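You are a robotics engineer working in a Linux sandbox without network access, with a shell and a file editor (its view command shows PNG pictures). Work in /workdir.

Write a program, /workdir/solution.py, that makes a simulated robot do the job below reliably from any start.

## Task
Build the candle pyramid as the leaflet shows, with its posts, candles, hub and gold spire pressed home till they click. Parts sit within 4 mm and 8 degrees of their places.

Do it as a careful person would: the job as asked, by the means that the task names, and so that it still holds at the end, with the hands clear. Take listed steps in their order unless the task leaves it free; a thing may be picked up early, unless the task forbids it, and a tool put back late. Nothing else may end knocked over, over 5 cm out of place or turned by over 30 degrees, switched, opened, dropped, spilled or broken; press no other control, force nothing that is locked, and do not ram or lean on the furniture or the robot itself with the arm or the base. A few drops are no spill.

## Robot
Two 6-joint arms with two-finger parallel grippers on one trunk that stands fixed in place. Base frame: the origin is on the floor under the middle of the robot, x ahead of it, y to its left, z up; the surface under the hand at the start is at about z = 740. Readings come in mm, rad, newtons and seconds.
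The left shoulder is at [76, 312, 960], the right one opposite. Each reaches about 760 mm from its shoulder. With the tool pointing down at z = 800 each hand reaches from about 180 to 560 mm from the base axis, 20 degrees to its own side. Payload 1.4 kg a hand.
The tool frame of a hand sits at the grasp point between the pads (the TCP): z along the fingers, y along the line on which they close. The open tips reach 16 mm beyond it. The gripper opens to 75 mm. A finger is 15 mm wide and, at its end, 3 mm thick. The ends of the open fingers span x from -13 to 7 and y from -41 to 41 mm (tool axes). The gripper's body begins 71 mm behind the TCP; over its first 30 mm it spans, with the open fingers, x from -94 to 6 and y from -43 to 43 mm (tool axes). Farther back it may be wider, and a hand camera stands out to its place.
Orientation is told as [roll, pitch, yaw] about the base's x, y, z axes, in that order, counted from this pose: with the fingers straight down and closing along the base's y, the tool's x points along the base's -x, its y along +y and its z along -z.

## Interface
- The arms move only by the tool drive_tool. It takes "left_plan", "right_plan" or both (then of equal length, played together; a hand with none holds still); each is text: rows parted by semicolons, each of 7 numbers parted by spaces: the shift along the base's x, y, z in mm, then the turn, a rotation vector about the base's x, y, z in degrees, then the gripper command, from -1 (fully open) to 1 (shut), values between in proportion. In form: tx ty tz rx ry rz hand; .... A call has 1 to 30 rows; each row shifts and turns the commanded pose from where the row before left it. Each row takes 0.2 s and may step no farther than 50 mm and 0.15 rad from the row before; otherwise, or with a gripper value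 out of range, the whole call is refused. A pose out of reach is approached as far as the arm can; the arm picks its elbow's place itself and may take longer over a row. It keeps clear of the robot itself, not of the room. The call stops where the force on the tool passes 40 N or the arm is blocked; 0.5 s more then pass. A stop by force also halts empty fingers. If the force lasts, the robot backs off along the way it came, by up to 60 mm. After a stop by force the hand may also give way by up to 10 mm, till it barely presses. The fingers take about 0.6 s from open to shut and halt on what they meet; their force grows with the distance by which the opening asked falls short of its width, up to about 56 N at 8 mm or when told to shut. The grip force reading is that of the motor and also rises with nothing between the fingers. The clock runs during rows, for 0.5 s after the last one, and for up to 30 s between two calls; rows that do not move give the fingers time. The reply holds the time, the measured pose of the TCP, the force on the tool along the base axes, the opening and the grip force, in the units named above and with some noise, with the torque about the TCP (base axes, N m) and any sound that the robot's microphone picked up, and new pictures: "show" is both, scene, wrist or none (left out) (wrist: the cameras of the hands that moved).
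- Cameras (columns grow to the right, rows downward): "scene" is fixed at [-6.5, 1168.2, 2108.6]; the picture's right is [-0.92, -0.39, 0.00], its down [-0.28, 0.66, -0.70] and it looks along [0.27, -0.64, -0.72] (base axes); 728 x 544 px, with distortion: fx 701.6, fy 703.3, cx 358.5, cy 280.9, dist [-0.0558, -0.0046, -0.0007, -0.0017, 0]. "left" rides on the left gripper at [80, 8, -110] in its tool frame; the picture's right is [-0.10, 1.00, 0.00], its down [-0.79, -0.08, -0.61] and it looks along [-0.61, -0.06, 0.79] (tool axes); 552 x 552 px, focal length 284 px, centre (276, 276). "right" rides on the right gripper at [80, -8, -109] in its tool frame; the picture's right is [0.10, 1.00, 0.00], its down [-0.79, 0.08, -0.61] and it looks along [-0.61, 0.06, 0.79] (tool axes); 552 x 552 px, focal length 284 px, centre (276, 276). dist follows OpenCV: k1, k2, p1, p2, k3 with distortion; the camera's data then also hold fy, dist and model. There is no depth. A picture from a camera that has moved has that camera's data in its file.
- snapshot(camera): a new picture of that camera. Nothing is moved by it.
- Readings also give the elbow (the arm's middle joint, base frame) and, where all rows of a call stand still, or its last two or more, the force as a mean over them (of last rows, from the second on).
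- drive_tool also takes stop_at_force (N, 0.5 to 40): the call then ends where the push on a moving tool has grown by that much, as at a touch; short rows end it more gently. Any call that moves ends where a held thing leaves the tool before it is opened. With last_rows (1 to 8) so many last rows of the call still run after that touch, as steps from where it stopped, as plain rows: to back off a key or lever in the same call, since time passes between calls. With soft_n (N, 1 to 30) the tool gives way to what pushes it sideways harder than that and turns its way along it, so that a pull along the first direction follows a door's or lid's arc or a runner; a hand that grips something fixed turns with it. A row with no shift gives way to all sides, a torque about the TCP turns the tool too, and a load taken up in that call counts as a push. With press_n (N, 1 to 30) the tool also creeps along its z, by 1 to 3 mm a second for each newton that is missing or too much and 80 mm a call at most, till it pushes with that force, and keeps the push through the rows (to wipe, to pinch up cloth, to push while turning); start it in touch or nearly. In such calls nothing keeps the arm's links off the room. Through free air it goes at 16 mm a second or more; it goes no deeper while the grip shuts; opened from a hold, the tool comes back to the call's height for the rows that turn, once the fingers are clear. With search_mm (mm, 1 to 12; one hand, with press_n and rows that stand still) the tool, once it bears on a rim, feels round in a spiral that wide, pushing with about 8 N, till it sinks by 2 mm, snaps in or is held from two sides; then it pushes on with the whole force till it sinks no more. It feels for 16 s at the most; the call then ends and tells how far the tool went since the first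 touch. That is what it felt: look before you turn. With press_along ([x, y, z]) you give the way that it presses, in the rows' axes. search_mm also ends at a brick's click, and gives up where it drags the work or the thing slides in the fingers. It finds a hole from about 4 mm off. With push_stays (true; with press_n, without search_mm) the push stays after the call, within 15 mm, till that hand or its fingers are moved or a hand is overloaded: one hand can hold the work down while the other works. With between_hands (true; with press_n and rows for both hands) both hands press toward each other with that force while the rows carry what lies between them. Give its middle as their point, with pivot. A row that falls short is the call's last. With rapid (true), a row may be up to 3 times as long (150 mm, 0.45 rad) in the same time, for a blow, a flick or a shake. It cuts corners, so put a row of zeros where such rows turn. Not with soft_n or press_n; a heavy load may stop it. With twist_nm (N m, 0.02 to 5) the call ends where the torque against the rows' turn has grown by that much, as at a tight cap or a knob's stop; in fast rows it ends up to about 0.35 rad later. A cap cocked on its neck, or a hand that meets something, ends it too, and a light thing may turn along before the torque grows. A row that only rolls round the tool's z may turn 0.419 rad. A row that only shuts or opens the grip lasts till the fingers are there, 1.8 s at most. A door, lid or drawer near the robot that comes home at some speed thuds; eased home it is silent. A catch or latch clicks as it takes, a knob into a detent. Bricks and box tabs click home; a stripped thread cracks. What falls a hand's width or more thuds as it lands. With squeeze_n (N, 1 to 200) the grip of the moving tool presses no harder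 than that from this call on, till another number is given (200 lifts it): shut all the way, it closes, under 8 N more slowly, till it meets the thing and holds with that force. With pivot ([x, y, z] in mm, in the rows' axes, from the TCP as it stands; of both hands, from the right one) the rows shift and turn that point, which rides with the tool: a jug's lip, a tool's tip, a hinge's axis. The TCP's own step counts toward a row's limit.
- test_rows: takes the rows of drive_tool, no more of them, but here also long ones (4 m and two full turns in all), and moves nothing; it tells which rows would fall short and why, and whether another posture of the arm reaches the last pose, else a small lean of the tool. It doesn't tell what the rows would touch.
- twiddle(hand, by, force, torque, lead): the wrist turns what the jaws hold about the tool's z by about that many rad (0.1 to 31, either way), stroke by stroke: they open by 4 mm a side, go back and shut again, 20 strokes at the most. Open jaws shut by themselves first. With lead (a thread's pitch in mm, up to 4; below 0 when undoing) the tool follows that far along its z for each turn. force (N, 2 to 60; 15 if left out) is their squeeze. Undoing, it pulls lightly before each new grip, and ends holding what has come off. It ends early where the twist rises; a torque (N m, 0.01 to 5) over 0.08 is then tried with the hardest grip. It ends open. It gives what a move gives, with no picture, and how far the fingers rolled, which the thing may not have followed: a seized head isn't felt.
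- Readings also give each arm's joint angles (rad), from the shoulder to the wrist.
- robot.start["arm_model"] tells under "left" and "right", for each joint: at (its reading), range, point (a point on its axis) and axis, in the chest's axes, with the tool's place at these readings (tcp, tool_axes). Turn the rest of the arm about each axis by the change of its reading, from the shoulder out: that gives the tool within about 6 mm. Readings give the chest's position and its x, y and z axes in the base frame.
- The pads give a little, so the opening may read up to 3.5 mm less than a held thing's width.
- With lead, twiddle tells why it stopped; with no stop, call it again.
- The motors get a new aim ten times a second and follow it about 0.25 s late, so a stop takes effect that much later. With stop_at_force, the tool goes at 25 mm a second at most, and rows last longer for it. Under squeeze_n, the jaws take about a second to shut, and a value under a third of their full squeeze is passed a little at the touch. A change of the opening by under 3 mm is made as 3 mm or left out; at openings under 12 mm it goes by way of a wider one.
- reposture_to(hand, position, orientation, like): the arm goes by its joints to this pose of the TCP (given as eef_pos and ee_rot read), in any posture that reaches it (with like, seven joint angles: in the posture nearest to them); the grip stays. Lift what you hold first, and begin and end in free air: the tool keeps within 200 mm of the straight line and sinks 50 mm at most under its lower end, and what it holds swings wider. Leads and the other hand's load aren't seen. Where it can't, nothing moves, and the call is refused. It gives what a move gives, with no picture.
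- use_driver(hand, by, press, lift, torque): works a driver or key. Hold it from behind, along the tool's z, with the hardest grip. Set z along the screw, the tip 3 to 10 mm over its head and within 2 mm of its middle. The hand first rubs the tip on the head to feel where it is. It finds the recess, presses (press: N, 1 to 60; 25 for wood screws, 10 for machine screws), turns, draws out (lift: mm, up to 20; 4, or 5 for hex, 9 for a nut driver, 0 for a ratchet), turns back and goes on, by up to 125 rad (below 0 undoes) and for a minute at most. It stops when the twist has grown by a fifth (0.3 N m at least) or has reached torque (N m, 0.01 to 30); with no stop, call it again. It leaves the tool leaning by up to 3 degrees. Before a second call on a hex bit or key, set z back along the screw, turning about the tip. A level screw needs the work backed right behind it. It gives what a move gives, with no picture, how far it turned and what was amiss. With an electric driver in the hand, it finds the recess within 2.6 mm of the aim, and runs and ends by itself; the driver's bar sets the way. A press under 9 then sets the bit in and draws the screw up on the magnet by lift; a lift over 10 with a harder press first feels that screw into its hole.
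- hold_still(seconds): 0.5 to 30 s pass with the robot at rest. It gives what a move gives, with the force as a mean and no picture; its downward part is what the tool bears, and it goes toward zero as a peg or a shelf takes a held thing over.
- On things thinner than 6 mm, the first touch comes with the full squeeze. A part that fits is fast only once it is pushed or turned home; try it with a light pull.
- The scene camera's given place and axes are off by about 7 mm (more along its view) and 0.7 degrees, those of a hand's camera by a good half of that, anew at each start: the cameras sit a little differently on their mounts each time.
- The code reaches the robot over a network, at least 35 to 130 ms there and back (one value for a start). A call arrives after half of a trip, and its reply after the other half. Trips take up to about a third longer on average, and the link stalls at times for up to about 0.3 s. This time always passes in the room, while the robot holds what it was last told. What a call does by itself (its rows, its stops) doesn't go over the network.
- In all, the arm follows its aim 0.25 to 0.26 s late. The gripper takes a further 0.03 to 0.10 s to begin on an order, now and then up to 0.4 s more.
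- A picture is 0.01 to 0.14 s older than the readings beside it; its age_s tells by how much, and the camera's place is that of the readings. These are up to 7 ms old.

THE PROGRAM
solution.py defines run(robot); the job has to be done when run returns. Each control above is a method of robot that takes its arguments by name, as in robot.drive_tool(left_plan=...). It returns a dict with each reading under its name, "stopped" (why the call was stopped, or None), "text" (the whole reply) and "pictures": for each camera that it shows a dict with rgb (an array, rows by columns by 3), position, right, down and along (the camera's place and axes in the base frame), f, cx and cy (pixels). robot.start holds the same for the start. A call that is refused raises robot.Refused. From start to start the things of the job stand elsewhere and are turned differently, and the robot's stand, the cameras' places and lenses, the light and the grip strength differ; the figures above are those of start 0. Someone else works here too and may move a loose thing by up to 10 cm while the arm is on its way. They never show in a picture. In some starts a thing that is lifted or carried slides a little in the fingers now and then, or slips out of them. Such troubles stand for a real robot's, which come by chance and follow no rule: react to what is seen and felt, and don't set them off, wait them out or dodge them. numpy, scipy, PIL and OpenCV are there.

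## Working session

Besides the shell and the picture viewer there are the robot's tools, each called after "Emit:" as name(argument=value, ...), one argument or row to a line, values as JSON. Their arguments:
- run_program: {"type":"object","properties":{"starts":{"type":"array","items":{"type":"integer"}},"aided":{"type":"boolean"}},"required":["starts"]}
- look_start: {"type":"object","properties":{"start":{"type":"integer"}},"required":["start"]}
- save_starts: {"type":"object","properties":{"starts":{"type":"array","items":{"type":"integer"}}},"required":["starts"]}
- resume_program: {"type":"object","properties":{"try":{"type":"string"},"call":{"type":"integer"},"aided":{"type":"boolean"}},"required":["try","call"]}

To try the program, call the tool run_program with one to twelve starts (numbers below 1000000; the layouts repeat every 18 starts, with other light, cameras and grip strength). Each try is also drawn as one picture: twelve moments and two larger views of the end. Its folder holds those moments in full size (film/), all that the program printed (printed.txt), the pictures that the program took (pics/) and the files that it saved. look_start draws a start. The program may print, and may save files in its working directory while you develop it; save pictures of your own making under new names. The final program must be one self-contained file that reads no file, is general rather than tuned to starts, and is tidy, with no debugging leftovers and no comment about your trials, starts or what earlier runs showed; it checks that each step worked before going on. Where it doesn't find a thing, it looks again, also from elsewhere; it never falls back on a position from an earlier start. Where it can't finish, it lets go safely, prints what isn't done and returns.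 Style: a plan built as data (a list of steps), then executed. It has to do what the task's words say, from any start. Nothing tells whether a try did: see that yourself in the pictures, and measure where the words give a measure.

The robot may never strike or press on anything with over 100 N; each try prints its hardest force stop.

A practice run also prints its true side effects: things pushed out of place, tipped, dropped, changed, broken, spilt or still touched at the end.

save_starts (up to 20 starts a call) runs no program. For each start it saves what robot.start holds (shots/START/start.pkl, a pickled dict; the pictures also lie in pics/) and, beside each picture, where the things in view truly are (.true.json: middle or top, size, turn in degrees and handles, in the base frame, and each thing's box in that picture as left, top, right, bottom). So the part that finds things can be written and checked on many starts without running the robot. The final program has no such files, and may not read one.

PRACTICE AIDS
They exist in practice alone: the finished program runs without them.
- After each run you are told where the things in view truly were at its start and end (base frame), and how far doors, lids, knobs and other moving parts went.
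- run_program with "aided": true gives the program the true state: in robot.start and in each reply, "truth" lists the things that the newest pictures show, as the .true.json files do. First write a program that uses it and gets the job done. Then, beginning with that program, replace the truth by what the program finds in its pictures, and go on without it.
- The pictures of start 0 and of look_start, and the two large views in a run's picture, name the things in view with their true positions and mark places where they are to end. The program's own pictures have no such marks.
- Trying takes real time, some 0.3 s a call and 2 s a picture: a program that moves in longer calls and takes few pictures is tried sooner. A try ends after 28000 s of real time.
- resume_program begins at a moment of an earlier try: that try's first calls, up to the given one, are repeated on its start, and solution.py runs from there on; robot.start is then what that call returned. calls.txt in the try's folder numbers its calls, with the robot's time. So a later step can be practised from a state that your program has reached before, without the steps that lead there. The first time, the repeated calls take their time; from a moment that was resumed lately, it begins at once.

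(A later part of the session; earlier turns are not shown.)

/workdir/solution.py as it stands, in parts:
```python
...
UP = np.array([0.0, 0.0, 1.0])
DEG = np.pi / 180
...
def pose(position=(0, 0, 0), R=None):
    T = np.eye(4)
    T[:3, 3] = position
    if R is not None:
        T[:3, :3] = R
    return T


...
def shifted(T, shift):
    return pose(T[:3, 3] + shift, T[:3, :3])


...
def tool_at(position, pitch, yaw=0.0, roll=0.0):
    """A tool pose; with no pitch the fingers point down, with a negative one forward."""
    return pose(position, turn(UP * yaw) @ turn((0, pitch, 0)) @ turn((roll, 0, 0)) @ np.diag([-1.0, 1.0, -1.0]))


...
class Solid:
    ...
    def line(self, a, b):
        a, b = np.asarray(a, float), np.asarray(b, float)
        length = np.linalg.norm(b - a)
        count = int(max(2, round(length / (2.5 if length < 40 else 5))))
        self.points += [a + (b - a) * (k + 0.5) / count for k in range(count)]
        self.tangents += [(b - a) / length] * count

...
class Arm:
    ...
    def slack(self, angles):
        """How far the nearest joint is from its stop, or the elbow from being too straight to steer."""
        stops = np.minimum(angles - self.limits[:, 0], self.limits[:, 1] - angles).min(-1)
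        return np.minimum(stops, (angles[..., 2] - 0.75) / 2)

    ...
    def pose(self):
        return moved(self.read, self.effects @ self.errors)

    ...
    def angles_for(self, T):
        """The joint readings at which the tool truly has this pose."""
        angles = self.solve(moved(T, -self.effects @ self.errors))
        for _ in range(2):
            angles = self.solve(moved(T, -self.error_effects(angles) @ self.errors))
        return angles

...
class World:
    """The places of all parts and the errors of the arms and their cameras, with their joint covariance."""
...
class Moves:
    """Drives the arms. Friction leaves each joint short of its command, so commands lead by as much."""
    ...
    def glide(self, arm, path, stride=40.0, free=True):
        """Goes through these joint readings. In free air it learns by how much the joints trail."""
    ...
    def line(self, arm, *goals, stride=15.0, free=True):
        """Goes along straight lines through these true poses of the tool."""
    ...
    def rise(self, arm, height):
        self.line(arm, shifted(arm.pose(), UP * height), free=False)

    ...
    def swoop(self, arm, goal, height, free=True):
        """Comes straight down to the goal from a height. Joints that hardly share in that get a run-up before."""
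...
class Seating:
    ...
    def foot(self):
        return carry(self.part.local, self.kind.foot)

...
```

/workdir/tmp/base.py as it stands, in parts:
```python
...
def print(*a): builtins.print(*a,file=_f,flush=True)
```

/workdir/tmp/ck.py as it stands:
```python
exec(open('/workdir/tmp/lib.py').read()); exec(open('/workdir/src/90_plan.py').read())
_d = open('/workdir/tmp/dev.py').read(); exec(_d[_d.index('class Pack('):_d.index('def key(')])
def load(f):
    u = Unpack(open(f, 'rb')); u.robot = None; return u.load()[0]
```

```bash
cd /workdir; cat tmp/z1.py; cat tmp/lg.sh tmp/tb.sh; cat tmp/lib.py | head -50; ls tmp; ls runs | tail -20
```

```text
exec(open('/workdir/tmp/ck.py').read())
def last(run):
    f = max(glob.glob(f'/workdir/runs/{run}/ck_*.pkl'), key=lambda f: float(os.path.basename(f).split('_')[1])); u = Unpack(open(f, 'rb')); u.robot = None
    return u.load()
if __name__ == '__main__' and len(sys.argv) > 1:
  for n in sys.argv[1:]:
    b, i, c = last('026_start' + n); w = b.world; s = PLAN[i]; host = w.all(s.host)[0]; arm = b.arms[1]
    print('==', n, i, 'base', b.base.pose()[:2, 3], 'rotor', heading(b.rotor.local) / DEG, 'seat', heading(host.pose() @ s.seat) / DEG, 'radial', bearing(b.base.pose()[:2, 3] - arm.foot) / DEG, np.linalg.norm(b.base.pose()[:2, 3] - arm.foot))
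    def costs(A):
        raw = A.cost.ravel().copy()
        for k in np.ndindex(A.cost.shape):
            if A.cost[k] < np.inf: A.check(k)
        return ' '.join('  - ' if r == np.inf else '  x ' if c == np.inf else '%4.1f' % c for r, c in zip(raw, A.cost.ravel()))
    for p in b.spare(VANE): print('pick ', p.pose()[:2, 3].round(), costs(Access(arm, VANE, p.pose(), b.obstacles(p), 5)))
    local = b.rotor.local
    for d in (-30, -15, 0, 15, 30):
        b.rotor.local = local; b.rotor.local = local @ at(0, 0, 0, bearing(b.base.pose()[:2, 3] - arm.foot) + d * DEG - heading(host.pose() @ s.seat))
        print('place', d, costs(Access(arm, VANE, host.pose() @ s.seat, b.obstacles(p), 3)))
    b.rotor.local = local; print('turn', b.best_rotor_turn(b.spare(VANE), host, s.seat) / DEG)
#!/bin/bash
# lg.sh run from to : the log between two call numbers
awk -v a=$2 -v b=$3 '$1+0>=a && $1+0<=b {$2="";$3=""; print}' /workdir/runs/$1/out.txt | sed -e 's/  */ /g' -e 's/\[ /[/g' -e 's/np.float64//' | cut -c1-${4:-150}
#!/bin/bash
# tb.sh runprefix : troubles and sounds other than snaps
for d in /workdir/runs/$1*; do echo "== $(basename $d) $(grep CHECKPOINT $d/out.txt | tail -1 | awk '{print "step",$7,"call",$9,"real",$11}')"
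grep -h "TROUBLE\|!!" $d/out.txt | grep -v "heard: snap$" | awk '{$2="";$3="";print}' | sed -e 's/  */ /g' -e 's/TROUBLE/T/' -e 's/!! heard://' -e 's/the //g' | cut -c1-${2:-70} | uniq -f1 | tr '\n' '|'; echo; done
import pickle,sys,time,os,json,glob
for f in sorted(glob.glob('/workdir/src/[0-8]*.py')): exec(compile(open(f).read(),f,'exec'))
np.set_printoptions(linewidth=220,suppress=True,precision=2)
NAMES={'pyramid base':BASE,'turntable':TURNTABLE,'little fir':FIR,'little toadstool':TOADSTOOL,'crown plate':CROWN,'fan vane':VANE,'turned post':POST,'red candle':CANDLE,'fan hub':HUB}
def shot(k):
    d=pickle.load(open(f'/workdir/shots/{k}/start.pkl','rb')); d['truth']=[t for c in ('scene','left','right') for t in json.load(open(f'/workdir/shots/{k}/pics/000_{c}.true.json'))['things']]; return d
def draw(v,bodies,sc=2,flip=True):
    im=cv2.resize(v.rgb.astype('u1')[:,:,::-1],None,fx=sc,fy=sc,interpolation=cv2.INTER_CUBIC)
    for b in bodies:
        s,T=b if isinstance(b,tuple) else (b.solid,b.pose())
        for p in v.outline(s,T)[1]:
            q=((p+.5)*sc-.5)*16; cv2.circle(im,tuple(int(x) for x in q),int(6*min(sc,2)),(255,0,255),-1,cv2.LINE_AA,4)
    return im[::-1,::-1].copy() if flip else im
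005_start1
005_start11
005_start15
005_start2
005_start6
005_start8
006_start6
006_start8
P.json
a.png
a0.png
a6.png
an1.py
b.png
base.py
bund.py
bundle.pkl
c.png
cams.pkl
ck.py
coldata.pkl
cre.py
d1.txt
d2.txt
dev.py
dry.py
dump.py
e1.py
e2.py
geom.py
kin.py
lg.sh
lib.py
loc.py
m.jpg
m0.png
m1.png
m1.py
m2.png
m2.py
mg.py
mock.py
mont.py
o1
off.py
old_gather.py
rep.py
side.py
sm.py
solid.py
sub.py
t1.py
t2.py
t3.py
t4.py
t5.py
t6.py
t7.py
t8.py
t9.py
tb.sh
tr.py
u1.py
u2.py
u3.py
u4.py
u5.py
u6.py
u7.py
u8.py
u9.py
v1.py
vfit.py
vfit2.py
vis.py
vrack.py
x1.py
x2.py
x3.py
x4.py
x5.py
x6.py
y1.py
y2.py
z1.py
zoom.py
017_start5
017_start9
018_start3
019_start3
020_start3
021_start3
022_start3
023_start3
024_start3
025_start3
026_start100
026_start101
026_start102
026_start103
026_start104
026_start105
026_start106
026_start107
026_start109
026_start110
```

```bash
cd /workdir; timeout 500 python tmp/z1.py 100 101 105 106 107 2>&1 | cut -c1-200
```

```text
== 100 17 base [502.23 -51.93] rotor -151.3528248433106 seat 102.49142599894748 radial 29.289957425635603 507.0582125909296
pick  [ 313. -452.]  0.4  0.2  1.3   x    x    x    x    - 
pick  [ 321. -407.]  0.3  0.2  0.3   x    x    x    -    - 
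pick  [ 330. -362.]  0.3  0.2  0.1  0.6   x    x    -    - 
place -30   -    -    -    -    -   3.6   x    x 
place -15   -    -    -    -    -   2.8   x    x 
place 0   -    -    -    -   2.1  2.6   x    x 
place 15   -    -    -    -   2.1  2.6   x    x 
place 30   -    -    -    -    -   2.9   x    x 
turn 0.0
== 101 14 base [503.54 -35.15] rotor -170.2829826522626 seat -71.79312660288285 radial 30.842588932476662 516.5995354791575
pick  [ 287. -476.]  0.9   x    x    x    x    x    x    x 
pick  [ 295. -431.]  0.4  1.5   x    x    x    x    -    - 
pick  [ 302. -386.]  0.4  0.5   x    x    x    -    -    - 
pick  [ 310. -340.]  0.4  0.2  2.0   x    x    -    -    - 
pick  [ 318. -295.]  0.4  0.3  0.9   x    x    x    -    - 
pick  [ 326. -250.]  0.4  0.3  0.2  1.5   x    x    x    - 
place -30   -    -    -    -    -   1.3  0.6  0.7
place -15   -    -    -    -    -   0.8  0.4  0.5
place 0   -    -    -    -    -   0.7  0.3  0.5
place 15   -    -    -    -    -   1.0  0.4  0.6
place 30   -    -    -    -    -   2.0  0.8  0.8
turn 0.0
== 105 15 base [498.8 -92.5] rotor -51.95255173769136 seat 95.35410716624781 radial 25.31911421039799 485.43313917179023
pick  [ 328. -469.]  0.5  0.4  0.3  1.6   x    x    x    x 
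pick  [ 326. -423.]  0.5  0.3  0.3  2.0   x    x    x    x 
pick  [ 323. -378.]  0.4  0.3  0.3   x    x    x    -    - 
pick  [ 321. -332.]  0.4  0.3  0.4   x    x    -    -    - 
pick  [ 319. -285.]  0.4  0.2  0.4   x    x    -    -    - 
place -30   -    -    -    -   1.1  1.1  1.6  1.9
place -15   -    -    -   2.1  0.8  1.0  1.5  1.7
place 0   -    -    -   2.0  0.8  1.0  1.4  1.7
place 15   -    -    -    -   0.9  1.0  1.5  1.7
place 30   -    -    -    -   1.3  1.2  1.7  1.9
turn 0.0
== 106 17 base [484.73 -37.65] rotor -143.81913262420304 seat 113.35937522816347 radial 31.70506247108386 499.00093830556943
pick  [ 296. -449.]  0.4  0.8   x    x    x    x    -    - 
pick  [ 310. -405.]  0.4  0.2  1.4   x    x    x    -    - 
pick  [ 324. -361.]  0.4  0.2  0.1  1.3   x    x    -    - 
place -30   -    -    -    -   2.6  2.9   x    x 
place -15   -    -    -    -   1.7  2.5   x    x 
place 0   -    -    -    -   1.5  2.4   x    x 
place 15   -    -    -    -   1.6  2.5   x    x 
place 30   -    -    -    -   2.2  2.7   x    x 
turn 0.0
== 107 15 base [464.42 -73.98] rotor -53.411362457280774 seat 97.5279623519986 radial 29.189411337885822 463.24535807402367
pick  [ 316. -434.]  0.5  0.4  1.3   x    x    x    x    x 
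pick  [ 307. -389.]  0.5  0.4   x    x    x    x    -    - 
pick  [ 297. -344.]  0.4  1.0   x    x    x    -    -    - 
pick  [ 288. -299.]  0.8   x    x    x    -    -    -    - 
pick  [ 279. -254.]  0.9   x    x    x    -    -    -    - 
place -30   -    -    -   1.7  0.9  1.2  1.7  2.0
place -15   -    -    -   1.2  0.7  1.1  1.5  1.8
place 0   -    -    -   1.1  0.7  1.0  1.5  1.7
place 15   -    -    -   1.3  0.7  1.1  1.5  1.8
place 30   -    -    -   1.8  1.0  1.2  1.6  2.0
turn 0.0
```

```bash
cd /workdir; bash tmp/lg.sh 026_start104 560 600 140; echo ......; bash tmp/lg.sh 026_start104 680 740 140
```

```text
560 line <478.7 -61.0 1002.7 p41 h-24> err [-2.41 -3.04 -0.93] F [-2.1 -1.7 -1.9]
561 best_spin 0
561 look right vane 0.71/52
561 pick right vane <-1.4 0.0 19.5 p44 h0>
561 reach right vane <-1.4 0.0 19.5 p44 h0> 24.00
562 travel right <373.9 -312.4 829.2 p41 h-8> [4.63 -3.17 -5.13] q3 2.64
563 look right vane 0.75/45 base 0.64/62
564 line <375.0 -312.5 798.2 p41 h-8> err [1.99 -4.38 -1.49] F [0.2 -0.2 1.2]
565 look right vane 0.54/45 base 0.61/60
566 line <375.2 -312.5 784.2 p41 h-8> err [2.75 -2.63 -0.4 ] F [0.9 -0.6 1. ]
568 grip 0.00 gap 8.7 F [0.39 0.42 1.15]
569 line <373.9 -313.5 821.0 p41 h-8> err [3.05 -0. 0.39] F [0.5 -0.8 -0.5]
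570 look right vane 0.74/34 base 0.63/64 hand [11.38 0.13 15.82]
570 seating
571 travel right <476.9 -37.6 996.6 p35 h41> [-8.75 2.73 -0.23] q3 1.31
572 look right vane 0.81/31 hub 0.85/90 base 0.84/19 OFF [-5.76 6.97 39.58] tilt 7.0 hand [11.58 0.08 15.84]
572 enter 15.50 -1 11
574 look right vane 0.78/33 hub 0.85/94 base 0.87/20 OFF [-1.04 3.79 25.91] tilt 5.8 hand [11.68 0.09 15.88]
576 look right vane 0.80/32 hub 0.85/87 base 0.88/24 OFF [-2.06 4.46 23.21] tilt 6.3 hand [11.72 0.08 15.88]
578 look right vane 0.82/33 hub 0.87/81 base 0.88/24 OFF [0.43 1.59 20.28] tilt 6.8 hand [11.76 0.09 15.9 ]
580 look right vane 0.79/34 hub 0.85/75 base 0.90/24 OFF [0.33 -1.21 17.25] tilt 6.8 hand [11.79 0.07 15.89]
581 !! heard: pop
581 line <478.2 -37.4 969.0 p34 h40> err [2.56 1.71 5.04] F [0.8 -0.1 4.1] OFF [3.86 -1.67 16.51] tilt 6.1
582 !! heard: snap
583 best_spin 0
583 look right vane 0.81/30 hub 0.85/74 base 0.90/25 OFF [-0.23 -0.55 16.42] tilt 6.9 hand [11.79 0.1 15.89]
585 look right vane 0.80/30 hub 0.86/73 base 0.90/27 OFF [-0.4 0.06 14.23] tilt 7.0 hand [11.8 0.1 15.88]
586 line <476.5 -37.5 969.1 p34 h40> err [-0.07 -0.51 -1.18] F [0.3 1.5 -0.3] OFF [-0.85 -0.27 10.33] tilt 7.1
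587 line <474.0 -40.1 965.0 p39 h40> err [-0.79 2.52 -4.9 ] F [1.2 1.1 0.9] OFF [-0.14 1.98 2.43] tilt 2.7
587 sink -1
588 line <473.2 -37.5 956.7 p39 h40> err [0.09 0.31 2.1 ] F [0.3 -0.7 0.3] OFF [0.2 2.14 1.1 ] tilt 2.6
588 bottom_out
588 let_go right hub
589 relax F [0.3 0.6 0.6] OFF [0.16 2.07 1.36] tilt 2.6
590 grip 16.20 gap 15.6 F [0.41 -0.3 0.13]
591 line <473.3 -37.2 1004.0 p39 h40> err [-1.8 -1.25 -6.79] F [-0.5 0.3 0. ]
592 best_spin 0
592 look right vane 0.84/53 base 0.88/14
592 misfit 0.85 aside -0.10 high 0.5 deg, clicks 7
593 CHECKPOINT before step 18 call 593 real 2393 s
593 === STEP 18 fit the vane
593 fit fit the vane
593 misfit 475.47 aside -173.24 high 108.9 deg, clicks 7
593 aim fit the vane
593 turn_rotor 1.55 0.21
593 stroke_plan (0.33 right <71.4 -0.0 12.1 p29 h180> vane vane -0.84)
593 stroke right <71.4 -0.0 12.1 p29 h180> vane vane -0.84
593 reach right vane <71.4 -0.0 12.1 p29 h180> 43.00
594 travel right <390.6 -111.0 993.2 p32 h40> [-4.82 3.77 -3.31] q3 1.77
595 look right vane 0.84/84 base 0.80/147
596 line <391.1 -111.1 960.5 p32 h40> err [1.08 1.68 1.42] F [-0.9 0.6 0.5]
597 look right vane 0.83/66 base 0.78/164
598 line <391.0 -111.1 946.4 p32 h40> err [-0.49 1.2 1. ] F [0.1 -0.6 1. ]
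599 line <370.8 -32.3 947.4 p32 h-11> err [-0.44 1.16 -5.72] F [0.3 0.9 -0.1]
600 line <370.3 -31.1 993.3 p31 h-11> err [-1.32 -1.04 -7.4 ] F [-0.5 -1.9 -0.9]
......
681 best_spin 0
681 look right vane 0.65/33 hub 0.83/35 base 0.90/26 OFF [0.45 0.34 18.38] tilt 7.6 hand [5.68 -0.44 16.07]
682 line <473.7 -37.3 965.0 p34 h51> err [0.93 0.78 6.43] F [-1.1 -1.1 7.2] OFF [1.85 -0.01 17.94] tilt 7.2
684 best_spin 0
684 look right vane 0.78/29 hub 0.78/37 base 0.89/27 OFF [1.55 -0.09 18.33] tilt 8.5 hand [5.68 -0.39 16.19]
686 look right vane 0.69/27 hub 0.84/31 base 0.90/28 OFF [-0.81 -0.55 17.99] tilt 7.9 hand [5.62 -0.36 16.28]
687 line <473.4 -39.1 965.1 p35 h48> err [0.24 0.39 5.68] F [-0.2 -0.2 6.6] OFF [0.04 -0.68 17.22] tilt 7.2
689 best_spin 0
689 look right vane 0.66/26 hub 0.80/39 base 0.89/30 OFF [-1.54 2.25 18.12] tilt 7.8 hand [5.56 -0.33 16.37]
691 look right vane 0.74/29 hub 0.82/38 base 0.89/29 OFF [0.55 1.26 18.1 ] tilt 7.9 hand [5.51 -0.37 16.44]
693 look right vane 0.67/30 hub 0.83/38 base 0.89/28 OFF [0.22 2.8 18.2 ] tilt 8.2 hand [5.43 -0.3 16.54]
695 look right vane 0.65/29 hub 0.81/40 base 0.90/27 OFF [-0.42 2.4 17.91] tilt 7.9 hand [5.39 -0.31 16.62]
696 line <472.1 -38.4 965.1 p35 h47> err [0.85 -0.36 5.85] F [-0.7 -1.1 8. ] OFF [0.07 1.37 17.38] tilt 7.4
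698 best_spin 0
698 look right vane 0.62/28 hub 0.84/36 base 0.90/26 OFF [-0.61 1.61 18.1 ] tilt 8.2 hand [5.34 -0.31 16.71]
700 look right vane 0.74/23 hub 0.85/28 base 0.89/30 OFF [-3.5 0.53 11.51] tilt 9.1 hand [5.33 -0.27 16.77]
702 look right vane 0.68/23 hub 0.85/30 base 0.90/32 OFF [-3.63 0.45 11.24] tilt 9.1 hand [5.32 -0.29 16.81]
704 look right vane 0.77/23 hub 0.83/32 base 0.90/31 OFF [-3.93 0.3 11.72] tilt 9.0 hand [5.29 -0.33 16.86]
705 line <471.0 -43.0 965.5 p34 h44> err [0.48 0.44 -0.32] F [-0.2 0.1 0.9] OFF [-3.22 0.21 11.19] tilt 8.8
706 line <469.4 -44.6 961.8 p39 h43> err [-2.64 2.54 2.58] F [1.7 1. -0.1] OFF [-2.74 3.82 10.77] tilt 3.8
706 sink -1
707 line <466.8 -42.0 958.9 p39 h44> err [-0.45 0.44 1.06] F [0.5 0.1 0.2] OFF [-2.6 4.42 6.35] tilt 3.7
708 line <466.3 -41.7 954.4 p39 h44> err [0.94 -0.13 1.74] F [0.6 0.5 1.8] OFF [-2.14 3.49 2.61] tilt 3.4
709 line <466.8 -42.3 952.6 p39 h44> err [0.35 0.9 2.4 ] F [0.6 -1. 1.3] OFF [-1.81 3.76 1.4 ] tilt 3.4
709 bottom_out
709 let_go right hub
710 relax F [0.7 -0.8 0.5] OFF [-1.63 4.66 2.31] tilt 3.4
711 grip 16.50 gap 13.2 F [0.48 -0.69 -0.16]
712 line <467.7 -40.7 1001.1 p39 h44> err [-3.52 -2.17 -2.81] F [0.6 -0.2 -2.2]
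713 best_spin -30
713 mend vane ((0.24555016377131905), 69) <477.7 -43.5 939.1 p3 h14>
713 TROUBLE the vane does not show where it should
713 look right vane 0.25/69 base 0.28/12 vane 0.11/58 vane 0.16/51 vane 0.26/76 vane 0.25/54 vane 0.30/84 post 0.16/46 hub 0.07/43
713 recover vane
714 relax F [0.9 -0.2 -1. ]
715 line <463.2 -43.7 1046.7 p38 h44> err [-4.13 -2.13 -6.65] F [-0.9 -0.9 -1.8]
716 TROUBLE the right arm did not get there
716 recover None
717 relax F [3.7 0. 10.9]
718 line <465.0 -46.7 1051.0 p38 h30> err [-23.31 -11.56 -37. ] F [2. -1.3 7.9]
718 fit fit the vane
718 misfit 4.39 aside 1.94 high 0.8 deg, clicks 5
718 aim fit the vane
718 turn_rotor 0.47 0.21
718 stroke_plan (0.16 right <71.4 -0.0 12.1 p29 h180> vane vane 0.63)
718 stroke right <71.4 -0.0 12.1 p29 h180> vane vane 0.63
718 reach right vane <71.4 -0.0 12.1 p29 h180> 43.00
719 TROUBLE the right arm did not get there
719 recover None
720 relax F [4.4 -4. 19. ]
721 line <404.0 -73.5 1060.8 p38 h12> err [-32.41 -10.65 -39.73] F [1.7 -4.8 17.5]
721 fit fit the vane
721 misfit 4.39 aside 1.94 high 0.8 deg, clicks 5
721 aim fit the vane
721 turn_rotor 0.47 0.21
721 stroke_plan (0.16 right <71.4 -0.0 12.1 p29 h180> vane vane 0.63)
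721 stroke right <71.4 -0.0 12.1 p29 h180> vane vane 0.63
721 reach right vane <71.4 -0.0 12.1 p29 h180> 43.00
722 !! stopped in row 5 (right hand): the force on the tool passed its limit at 42 N (the readings are from after the stop); the commanded p
722 TROUBLE the right arm stopped short
722 GAVE UP
```

```bash
cd /workdir; bash tmp/lg.sh 026_start104 645 681 140; cat tmp/mont.py | head -20
```

```text
645 look right vane 0.57/59
646 line <350.5 -494.2 798.5 p41 h-8> err [-1.15 -7.92 -1.88] F [-0.3 -0.1 2.1]
647 mend vane ((0.30063542505786994), 43) <350.9 -495.3 765.0 p3 h-8>
647 look right vane 0.30/43
648 line <350.5 -494.2 784.5 p41 h-8> err [9.54 -13.4 10.88] F [-2.2 0.2 7.1]
652 grip 0.00 gap 9.0 F [-0.43 -0.04 2.62]
653 line <347.4 -493.6 818.8 p41 h-8> err [6.95 -5.06 4.56] F [0.2 0.1 -0.1]
654 mend vane rack ((0.8479702202814688), 169) <372.4 -385.4 740.0 p0 h-6>
654 look right vane 0.63/34 hand [6.48 -0.49 15.15]
654 seating
655 travel right <469.8 -36.9 993.0 p36 h53> [-9.42 4.75 -3.16] q3 1.35
656 look right vane 0.70/32 hub 0.83/54 base 0.88/24 OFF [-2.85 10.65 36.15] tilt 7.4 hand [6.37 -0.48 15.25]
656 enter 15.50 -1 11
658 look right vane 0.65/32 hub 0.82/49 base 0.90/29 OFF [-2.18 6.83 18.86] tilt 6.9 hand [6.32 -0.45 15.33]
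660 look right vane 0.66/30 hub 0.84/46 base 0.90/26 OFF [0.37 4.62 18.79] tilt 6.6 hand [6.22 -0.47 15.44]
662 look right vane 0.65/29 hub 0.80/42 base 0.90/27 OFF [-0.26 3.4 18.32] tilt 6.5 hand [6.15 -0.45 15.57]
664 look right vane 0.65/30 hub 0.84/38 base 0.90/25 OFF [1.09 1.65 18.26] tilt 5.9 hand [6.06 -0.45 15.64]
665 !! heard: pop
665 line <469.4 -36.0 965.0 p36 h53> err [1.42 1.45 5.61] F [-2.2 -0.4 4.4] OFF [3.48 1.23 17.15] tilt 5.3
667 best_spin 0
667 look right vane 0.65/31 hub 0.83/36 base 0.90/24 OFF [1.08 0.31 18.46] tilt 6.5 hand [5.99 -0.44 15.72]
669 look right vane 0.67/32 hub 0.86/34 base 0.90/24 OFF [1.35 -0.52 18.53] tilt 7.3 hand [5.94 -0.42 15.77]
671 look right vane 0.64/31 hub 0.85/32 base 0.90/26 OFF [0.32 -0.65 18.23] tilt 7.2 hand [5.89 -0.42 15.84]
672 !! heard: pop
672 line <473.3 -37.2 965.0 p35 h53> err [1.2 0.24 6.42] F [-0.2 -0.7 7.1] OFF [1.39 -1.52 17.93] tilt 6.9
674 best_spin 0
674 look right vane 0.68/30 hub 0.81/34 base 0.90/26 OFF [-0.9 -0.88 18.47] tilt 7.6 hand [5.83 -0.43 15.88]
676 look right vane 0.65/32 hub 0.82/32 base 0.90/27 OFF [-0.66 -1.43 18.38] tilt 7.7 hand [5.78 -0.46 15.94]
678 look right vane 0.67/29 hub 0.85/32 base 0.91/27 OFF [-1.15 -0.05 18.27] tilt 7.6 hand [5.73 -0.36 16.01]
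679 line <472.5 -38.2 965.0 p34 h51> err [1.12 0.86 6.11] F [0. -0.9 8.4] OFF [0.36 -0.47 17.62] tilt 7.3
681 best_spin 0
681 look right vane 0.65/33 hub 0.83/35 base 0.90/26 OFF [0.45 0.34 18.38] tilt 7.6 hand [5.68 -0.44 16.07]
import pickle,numpy as np,cv2,json
for g in range(3):
    ims=[]
    for s in range(g*6,g*6+6):
        d=pickle.load(open(f'shots/{s}/start.pkl','rb'))
        im=d['pictures']['scene']['rgb'][:,:,::-1].copy()
        cv2.putText(im,str(s),(10,30),0,1,(0,255,255),2)
        ims.append(im)
    m=np.vstack([np.hstack(ims[i:i+2]) for i in (0,2,4)])
    cv2.imwrite(f'tmp/m{g}.png',m)
for s in range(18):
    d=pickle.load(open(f'shots/{s}/start.pkl','rb'))
    t=json.load(open(f'shots/{s}/pics/000_scene.true.json'))
    print(s,d['pictures']['scene']['position'],d['left_eef_pos'],d['right_eef_pos'])
    print('   ',[(x['name'].split()[-1],*[int(v) for v in x['centre'][:2]],int(x['yaw'])) for x in t['things']])
```

```bash
cd /workdir; bash tmp/lg.sh 026_start104 638 646 140; python -c "
import cv2,numpy as np
ims=[cv2.imread(f'runs/026_start104/v{k:04d}.jpg') for k in (645,647,654,713)]
cv2.imwrite('tmp/a.png',cv2.resize(np.vstack([np.hstack(ims[:2]),np.hstack(ims[2:])]),None,fx=.75,fy=.75,interpolation=cv2.INTER_AREA))"
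```

```text
638 line <403.9 -124.3 960.2 p32 h52> err [0.66 0.66 0.42] F [0.5 0.9 0.9]
639 look right vane 0.84/64 base 0.78/148
640 line <403.9 -124.2 946.2 p32 h52> err [-0.21 -0.62 1. ] F [0.8 0.6 0.3]
641 line <368.6 -32.9 947.2 p32 h-11> err [0.37 -0.27 -3.99] F [1. 1.2 0.5]
642 line <369.0 -33.1 993.1 p30 h-12> err [-0.65 0.75 -6.45] F [-0.6 -0.5 -1. ]
643 best_spin 0
643 look right vane 0.69/73 base 0.81/153
643 pick right vane <-1.4 0.0 19.5 p44 h0>
643 reach right vane <-1.4 0.0 19.5 p44 h0> 24.00
644 travel right <350.0 -493.8 829.5 p41 h-8> [5.05 -12.2 -3.18] q3 2.44
645 look right vane 0.57/59
646 line <350.5 -494.2 798.5 p41 h-8> err [-1.15 -7.92 -1.88] F [-0.3 -0.1 2.1]
```

View /workdir/tmp/a.png

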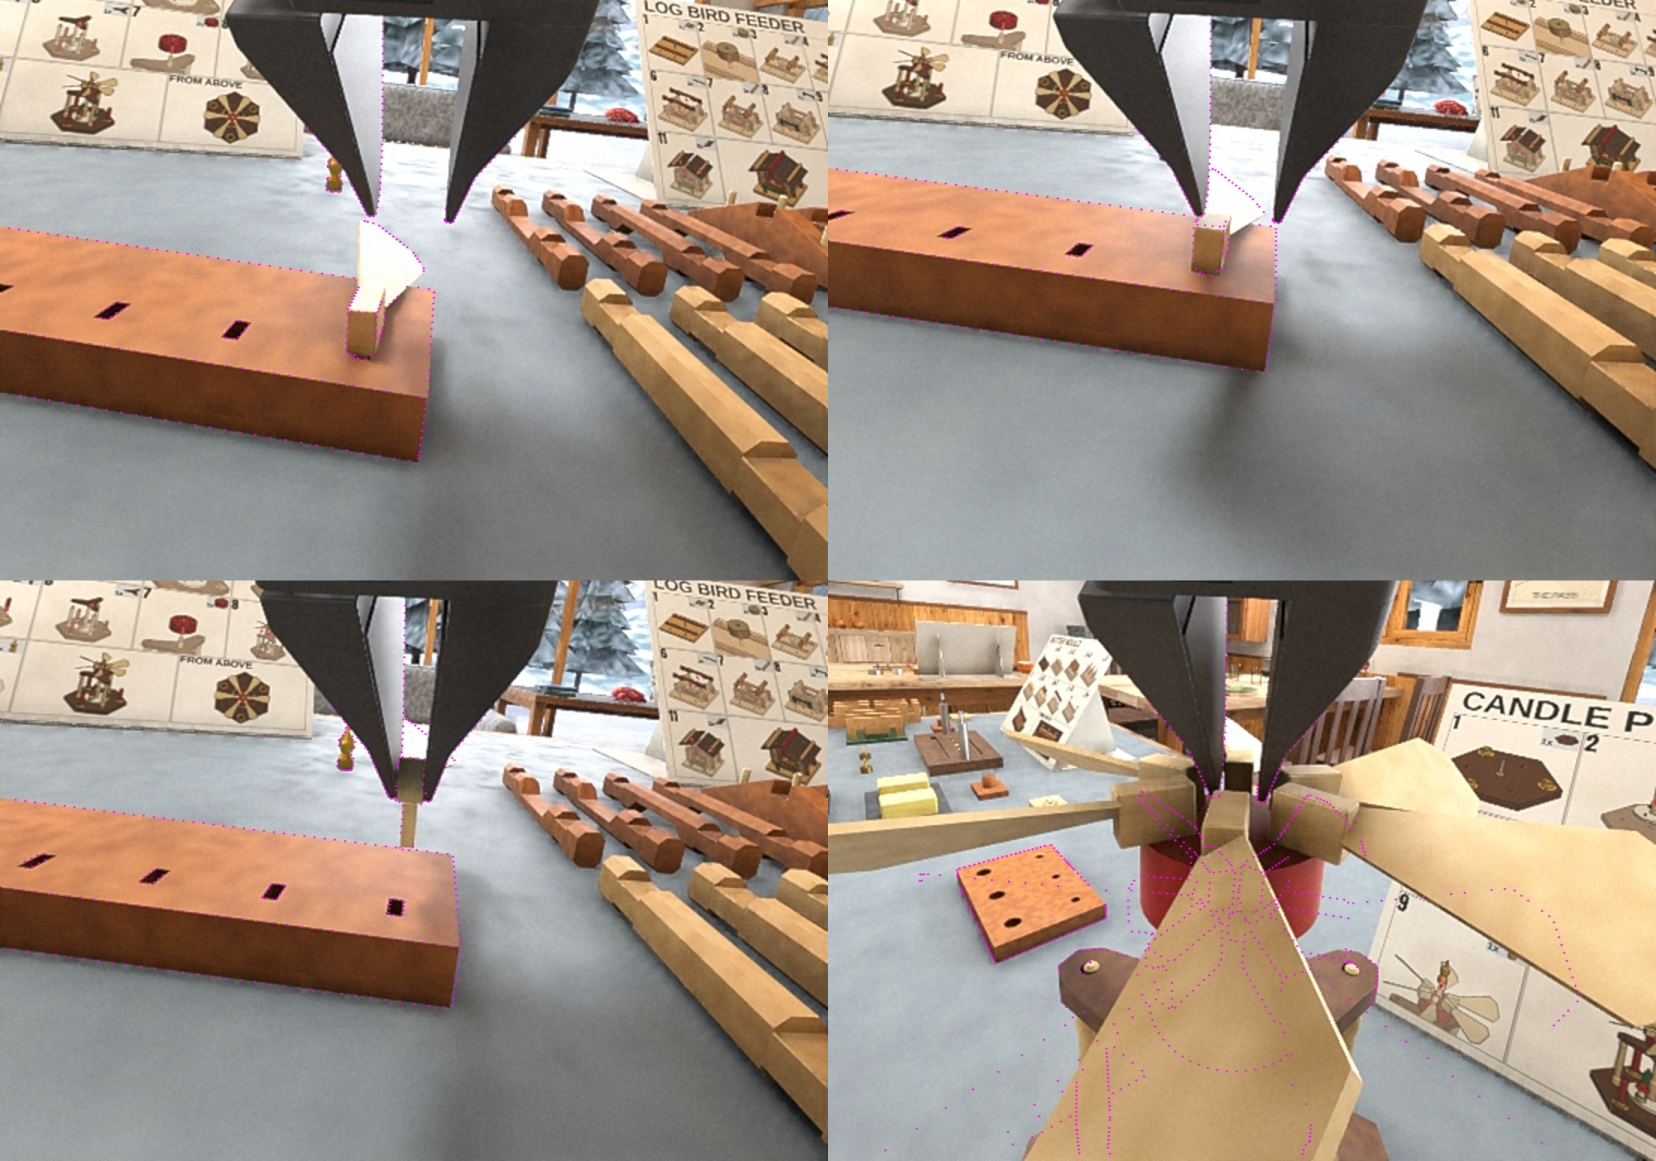

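```bash
cd /workdir; ls runs/026_start104 | grep -v "^[pv][0-9]\|^ck_"; sed -n '645,652p' runs/026_start104/calls.txt | cut -c1-300; ls runs/026_start104/pics | tail -3; cat runs/026_start104/pics/$(ls runs/026_start104/pics | grep json | tail -1) | head -c 600; echo; bash tmp/lg.sh 026_start102 335 380 150
```

```text
calls.txt
film
film.png
out.txt
pics
printed.txt
solution.py
645 1073.2 s snapshot
646 1075.2 s drive_tool
647 1075.2 s snapshot
648 1076.7 s drive_tool
649 1079.8 s drive_tool
650 1082.8 s drive_tool
651 1086.0 s drive_tool
652 1086.9 s drive_tool
759_right.png
768_right.json
768_right.png
{"position": [369.9, -132.0, 1035.8], "right": [-0.7217, 0.6904, -0.0492], "down": [0.1133, 0.188, 0.9756], "along": [0.6829, 0.6985, -0.2138], "f": 283.8, "cx": 276.0, "cy": 276.0, "age_s": 0.028}
336 look left candle 0.65/51 base 0.78/128 OFF [-1.08 -0.88 11.8 ] tilt 0.4 hand [23.59 -0.03 41. ]
337 line <419.3 -80.6 814.5 p35 h-44> err [1.1 -0.34 2.27] F [0.3 -0.4 0.9] OFF [0.26 -0.3 7.81] tilt 0.1
338 coax F [-0.4 0.6 0.1] OFF [0.03 -0.25 3.62] tilt 0.2
338 sink -1
339 line <420.2 -80.7 808.0 p35 h-44> err [-0.33 -0.58 1.92] F [-0.7 -0.4 0.8] OFF [0.32 -0.89 0.93] tilt 0.3
339 bottom_out
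340 push 7 F [-0.6 1.2 10.1] gap 12.4 OFF [-0.71 -0.96 -1.25] tilt 0.1
341 push 12 F [0. 1.9 14. ] gap 12.4 OFF [-1.77 -1.53 -2.93] tilt 0.2
342 !! heard: snap
342 push 16 F [-1.4 2.1 19.4] gap 12.4 OFF [-4.54 -1.97 -5.78] tilt 0.7
342 let_go left base
343 relax F [0.5 -0.2 0.5] OFF [0.06 -1.08 -0.58] tilt 0.3
344 grip 19.90 gap 19.6 F [0.18 0.59 -0.24]
345 line <419.6 -81.1 875.3 p35 h-44> err [-1.55 1.84 -5.75] F [-0.4 -0.1 -1. ]
346 look left candle 0.74/55 base 0.77/138
346 misfit 0.20 aside -0.67 high 1.2 deg, clicks 6
347 CHECKPOINT before step 12 call 347 real 1174 s
347 === STEP 12 fit the crown plate
347 fit fit the crown plate
347 misfit 240.97 aside -145.97 high 10.1 deg, clicks 6
347 pick right crown plate <20.6 0.0 19.6 p29 h0>
347 reach right crown plate <20.6 0.0 19.6 p29 h0> 48.50
348 travel left <285.0 330.0 1000.0 p14 h0> [-5.51 2.76 -4.82] q3 1.99
349 travel right <560.3 -300.0 804.6 p29 h4> [6.4 -1.05 4.44] q3 1.52
350 look right crown 0.84/149 base 0.82/42
351 line <559.9 -299.8 773.5 p29 h4> err [1.05 1.45 1.01] F [-0.2 0. 1.9]
352 look right crown 0.83/162 base 0.81/39
353 line <559.9 -299.8 759.5 p29 h4> err [0.31 -1.06 0.76] F [0.1 0.5 1.9]
354 grip 0.00 gap 37.6 F [-1.14 0.24 2.11]
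355 line <560.3 -301.0 808.3 p30 h4> err [-0.41 -0.13 -4.8 ] F [-2.6 0.4 -1.1]
356 look right crown 0.77/165 base 0.77/50 hand [28.55 -0.09 7.44]
356 seating
357 travel right <529.2 -56.4 956.7 p30 h14> [2.58 3.3 3.51] q3 0.89
358 look right crown 0.77/164 base 0.80/103 OFF [3.28 3.02 54.59] tilt 1.2 hand [28.54 -0.09 7.56]
358 enter 26 11
360 mend crown plate ((0.172308837189018), 153) <513.7 -61.7 911.0 p0 h13>
360 TROUBLE the crown plate does not show where it should
360 look right crown 0.17/153 base 0.82/96 OFF [3.38 -2.08 25.08] tilt 0.8 hand [28.51 -0.09 7.63]
360 recover crown plate
361 relax F [-0.1 -0.2 -0.8] OFF [3.6 -3.86 25.16] tilt 0.8
362 grip 45.20 gap 45.2 F [-0.86 -0.35 -0.39]
363 line <512.4 -69.4 982.3 p30 h13> err [-0.09 -0.83 -3.36] F [-1.2 -0.4 -0.8]
364 travel right <437.6 -97.1 940.3 p17 h27> [0.38 -0.99 -4.99] q3 1.31
365 look right base 0.73/190 post 0.34/47
365 locate crown plate False
365 search
366 travel right <411.5 -70.3 949.0 p10 h15> [0.11 -1.85 0.68] q3 1.11
367 look right base 0.78/184
367 locate crown plate False
367 TROUBLE the right arm finds no clear way
368 travel right <403.6 -136.7 932.2 p21 h52> [0.8 -1.64 0.25] q3 1.69
369 look right base 0.79/134
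369 locate crown plate False
370 travel right <285.0 -330.0 1000.0 p14 h0> [1.17 0.18 -0.79] q3 1.94
371 travel left <406.3 70.1 950.9 p10 h-15> [-0.89 4.95 4.02] q3 1.21
372 look left base 0.84/157
372 locate crown plate False
372 TROUBLE the left arm finds no clear way
373 travel left <285.0 330.0 1000.0 p14 h0> [0.49 0.28 -3.34] q3 1.98
374 travel right <516.0 -129.4 932.2 p21 h46> [1.9 1.48 2.24] q3 0.97
375 look right base 0.72/165
375 locate crown plate False
376 travel right <294.0 -79.6 949.0 p10 h24> [4.23 0.5 1.05] q3 1.71
377 look right base 0.87/156
377 locate crown plate False
378 travel right <411.9 -227.5 949.0 p10 h-6> [-5.95 -2.9 -3.25] q3 1.53
379 look right base 0.83/166 post 0.41/68
379 locate crown plate False
379 TROUBLE the right arm finds no clear way
380 travel right <285.0 -330.0 1000.0 p14 h0> [0.13 0.19 -0.08] q3 1.94
```

```bash
cd /workdir; python -c "
import cv2,numpy as np
ims=[cv2.imread(f'runs/026_start102/v{k:04d}.jpg') for k in (356,358,360,365)]
cv2.imwrite('tmp/a.png',cv2.resize(np.vstack([np.hstack(ims[:2]),np.hstack(ims[2:])]),None,fx=.7,fy=.7,interpolation=cv2.INTER_AREA))"; bash tmp/lg.sh 026_start110 362 400 190
```

```text
362 grip 0.00 gap 37.9 F [-0.23 -0.6 2.84]
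363 line <554.6 -293.4 807.7 p30 h6> err [-3.69 0.3 -9.49] F [0. 0.1 -0.7]
364 look right crown 0.77/164 base 0.79/55 hand [28.4 0.04 7.13]
364 seating
365 travel right <520.4 -68.1 956.2 p29 h11> [-0.96 -1.13 -2.6 ] q3 1.12
366 look right crown 0.77/166 base 0.82/97 OFF [-1.94 2.34 49.36] tilt 0.4 hand [28.43 0.1 7.22]
366 enter 26 11
368 look right crown 0.67/162 base 0.68/90 OFF [-0.18 -1.85 27.45] tilt 0.9 hand [28.26 0.14 7.4 ]
370 mend crown plate ((0.7189001298611396), 152) <499.1 -74.6 909.4 p8 h10>
370 look right crown 0.72/152 base 0.84/96 OFF [-2.02 -0.88 23.47] tilt 8.5 hand [28.22 -0.02 4.42]
372 look right crown 0.65/155 base 0.67/91 OFF [-1.26 0.21 27.03] tilt 0.5 hand [28.22 -0.08 4.33]
373 line <518.6 -69.3 928.7 p37 h11> err [2.87 1.43 2.73] F [0.1 0.4 1.3] OFF [2.35 0.17 24.38] tilt 0.6
373 sink
374 !! stopped in row 5 (right hand): the held thing left the tool; the commanded pose is now the measured one
374 TROUBLE the right arm stopped short
374 recover None
375 relax F [-0.3 -0.4 0.3] OFF [2.28 -0.93 18.3 ] tilt 0.8
376 grip 30 gap 30.0 F [-0.21 -0.2 -0.26]
377 line <521.9 -69.0 975.4 p39 h11> err [-0.03 -0.22 -3.96] F [-0.2 0.1 -0.3]
378 travel right <422.6 -105.6 941.8 p17 h27> [-2.15 -2.82 -4.14] q3 1.48
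379 look right base 0.73/183 post 0.45/40
379 locate crown plate False
379 search
380 travel right <408.8 -69.0 950.8 p10 h15> [0.85 -1.28 7.58] q3 1.21
381 look right base 0.80/187
381 locate crown plate False
381 TROUBLE the right arm finds no clear way
382 travel right <400.6 -137.6 933.5 p21 h52> [-3.16 0.24 -1.62] q3 1.78
383 look right base 0.53/165 post 0.33/58
383 locate crown plate False
384 travel right <285.0 -330.0 1000.0 p14 h0> [0.27 0.52 1.17] q3 1.97
385 travel left <407.7 68.9 949.5 p10 h-15> [-1.64 2.93 -6.65] q3 1.13
386 look left base 0.79/156
386 locate crown plate False
387 travel left <285.0 330.0 1000.0 p14 h0> [7.96 4.98 -2.17] q3 1.92
388 travel right <291.1 -78.7 950.8 p10 h24> [1.34 0.45 2.78] q3 1.74
389 look right base 0.86/157
389 locate crown plate False
390 travel right <285.0 -330.0 1000.0 p14 h0> [0.04 -0.05 0.93] q3 1.96
390 TROUBLE the left arm finds no clear way
391 travel left <285.0 330.0 1000.0 p14 h0> [2.92 2.01 -0.65] q3 1.92
392 travel right <512.8 -129.9 933.4 p21 h46> [1.1 0.06 3.44] q3 1.15
393 look right base 0.71/159
393 locate crown plate False
394 travel right <409.9 -225.3 950.8 p10 h-6> [-2.43 1.03 -2.74] q3 1.59
395 look right base 0.80/178
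395 locate crown plate False
395 TROUBLE the right arm finds no clear way
396 travel right <285.0 -330.0 1000.0 p14 h0> [-0.52 -0.24 -0.42] q3 1.97
397 travel left <290.0 78.8 949.4 p10 h-24> [0.86 2.02 -5.37] q3 1.71
398 look left base 0.81/76
398 locate crown plate False
399 travel left <399.8 137.9 931.8 p21 h-52> [2.91 -1.04 2.04] q3 1.69
400 look left base 0.80/131
400 locate crown plate False
```

View /workdir/tmp/a.png

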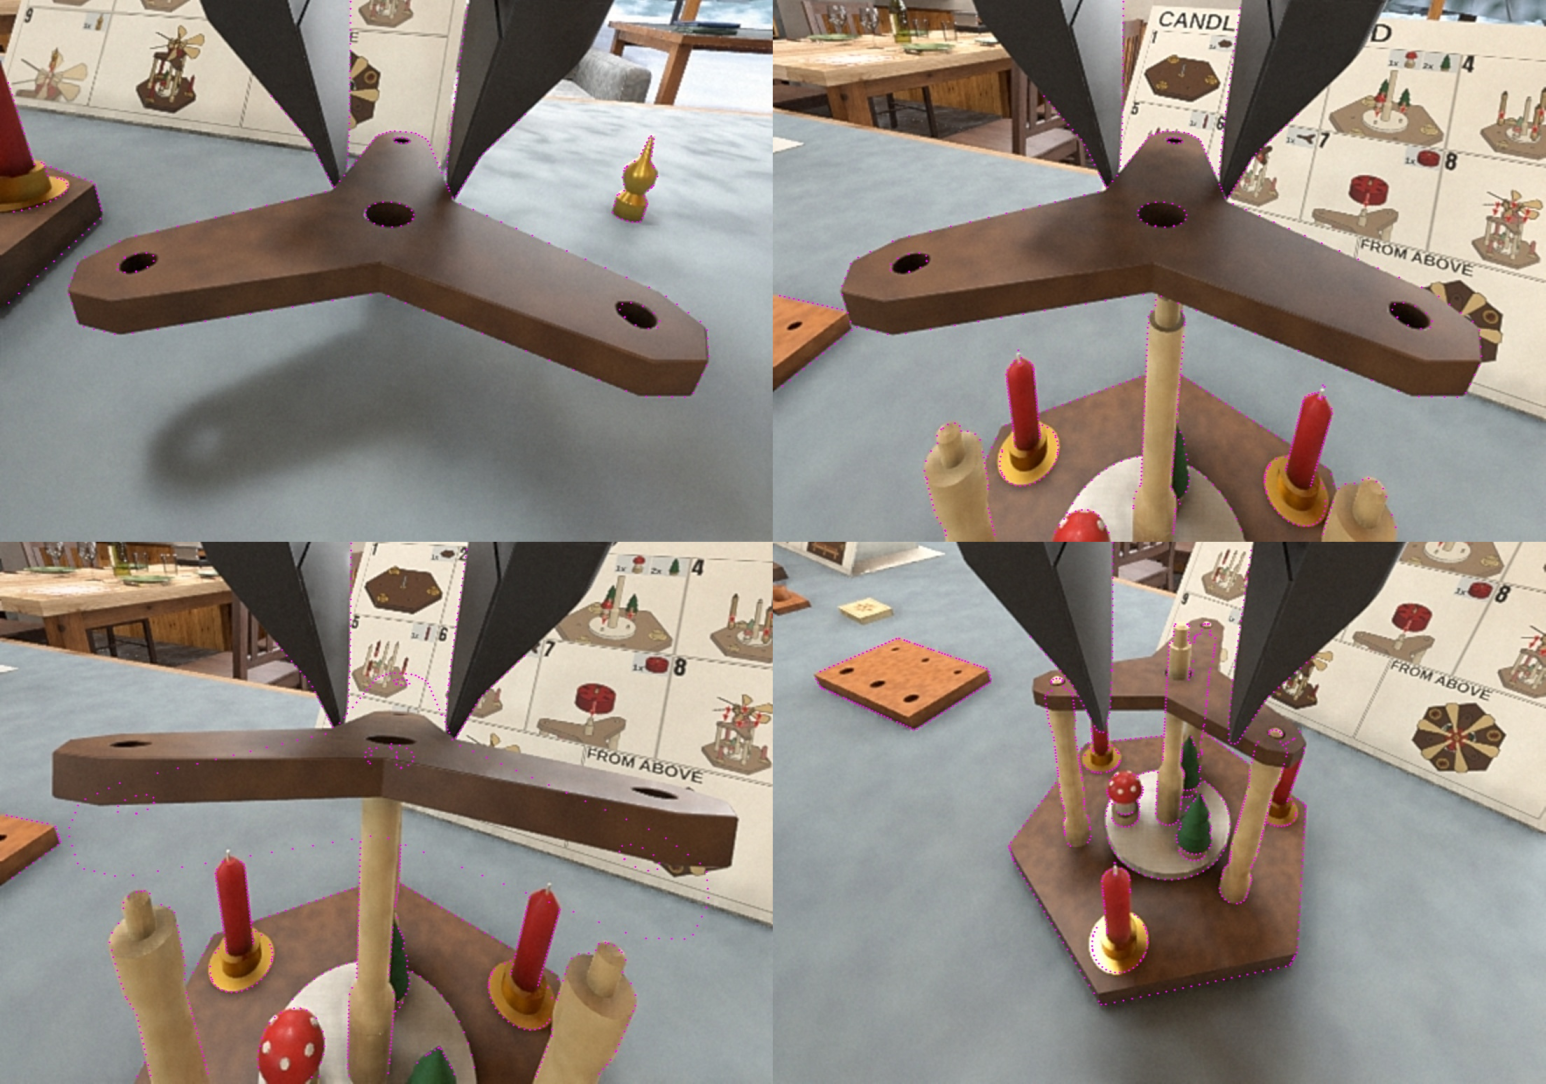

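```bash
cd /workdir; cat > tmp/exp1.py <<'EOF'
import pickle, time
def run(robot):
    w = World(robot.start); m = Moves(robot, w); rng = np.random.default_rng(int(abs(robot.start['left_eef_pos'][0]) * 10)); data = []
    send = m.send; tag = ['']
    def spy(arm, commands):
        before = arm.angles.copy(), arm.command.copy()
        try: send(arm, commands)
        finally: data.append((arm.name, tag[0], before, np.array(commands), arm.angles.copy(), arm.force.copy(), arm.trail.copy()))
    m.send = spy
    def home(arm): return tool_at((285, np.sign(arm.foot[1]) * 330, 1010), -15 * DEG)
    for arm in w.arms.values():
        s = np.sign(arm.foot[1]); tag[0] = 'home'; m.glide(arm, [arm.angles_for(home(arm))])
        k = 0
        while k < 22:
            r, az = rng.uniform(220, 580), rng.uniform(-25, 38) * DEG * -s
            p = np.r_[arm.foot + r * np.array([np.cos(az), np.sin(az)]), rng.uniform(935, 1000)]
            T = tool_at(p, -rng.uniform(15, 55) * DEG, az + rng.uniform(-35, 35) * DEG)
            if min(arm.slack(arm.angles_for(shifted(T, UP * h))) for h in (0, 60)) < 0.05 or p[0] > 560 or p[0] < 320: continue
            k += 1
            try:
                tag[0] = 'travel'; m.glide(arm, [arm.angles_for(shifted(T, UP * 60)), arm.angles_for(shifted(T, UP * 45))] if k % 2 else [arm.angles_for(shifted(T, UP * 45))])
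                tag[0] = 'rest'; m.send(arm, [arm.command] * 3)
                tag[0] = 'line'; m.line(arm, shifted(T, UP * 14)); m.line(arm, T)
                tag[0] = 'swoop'
                for _ in range(2): m.swoop(arm, shifted(T, np.r_[rng.normal(0, 1, 2), 0]), 11)
                tag[0] = 'lower'; m.line(arm, shifted(arm.pose(), -UP * 5), stride=2.4, free=False)
                tag[0] = 'rise'; m.rise(arm, 45)
            except Trouble as e: print(e)
        tag[0] = 'home'; m.glide(arm, [arm.angles_for(home(arm))])
    pickle.dump((data, robot.start['arm_model'], {k: v for k, v in robot.start.items() if k != 'pictures'}), open('trail.pkl', 'wb'))
EOF
cat src/*.py tmp/exp1.py > solution.py; python -m py_compile solution.py; rm -rf __pycache__
```

```text
(no output)
```

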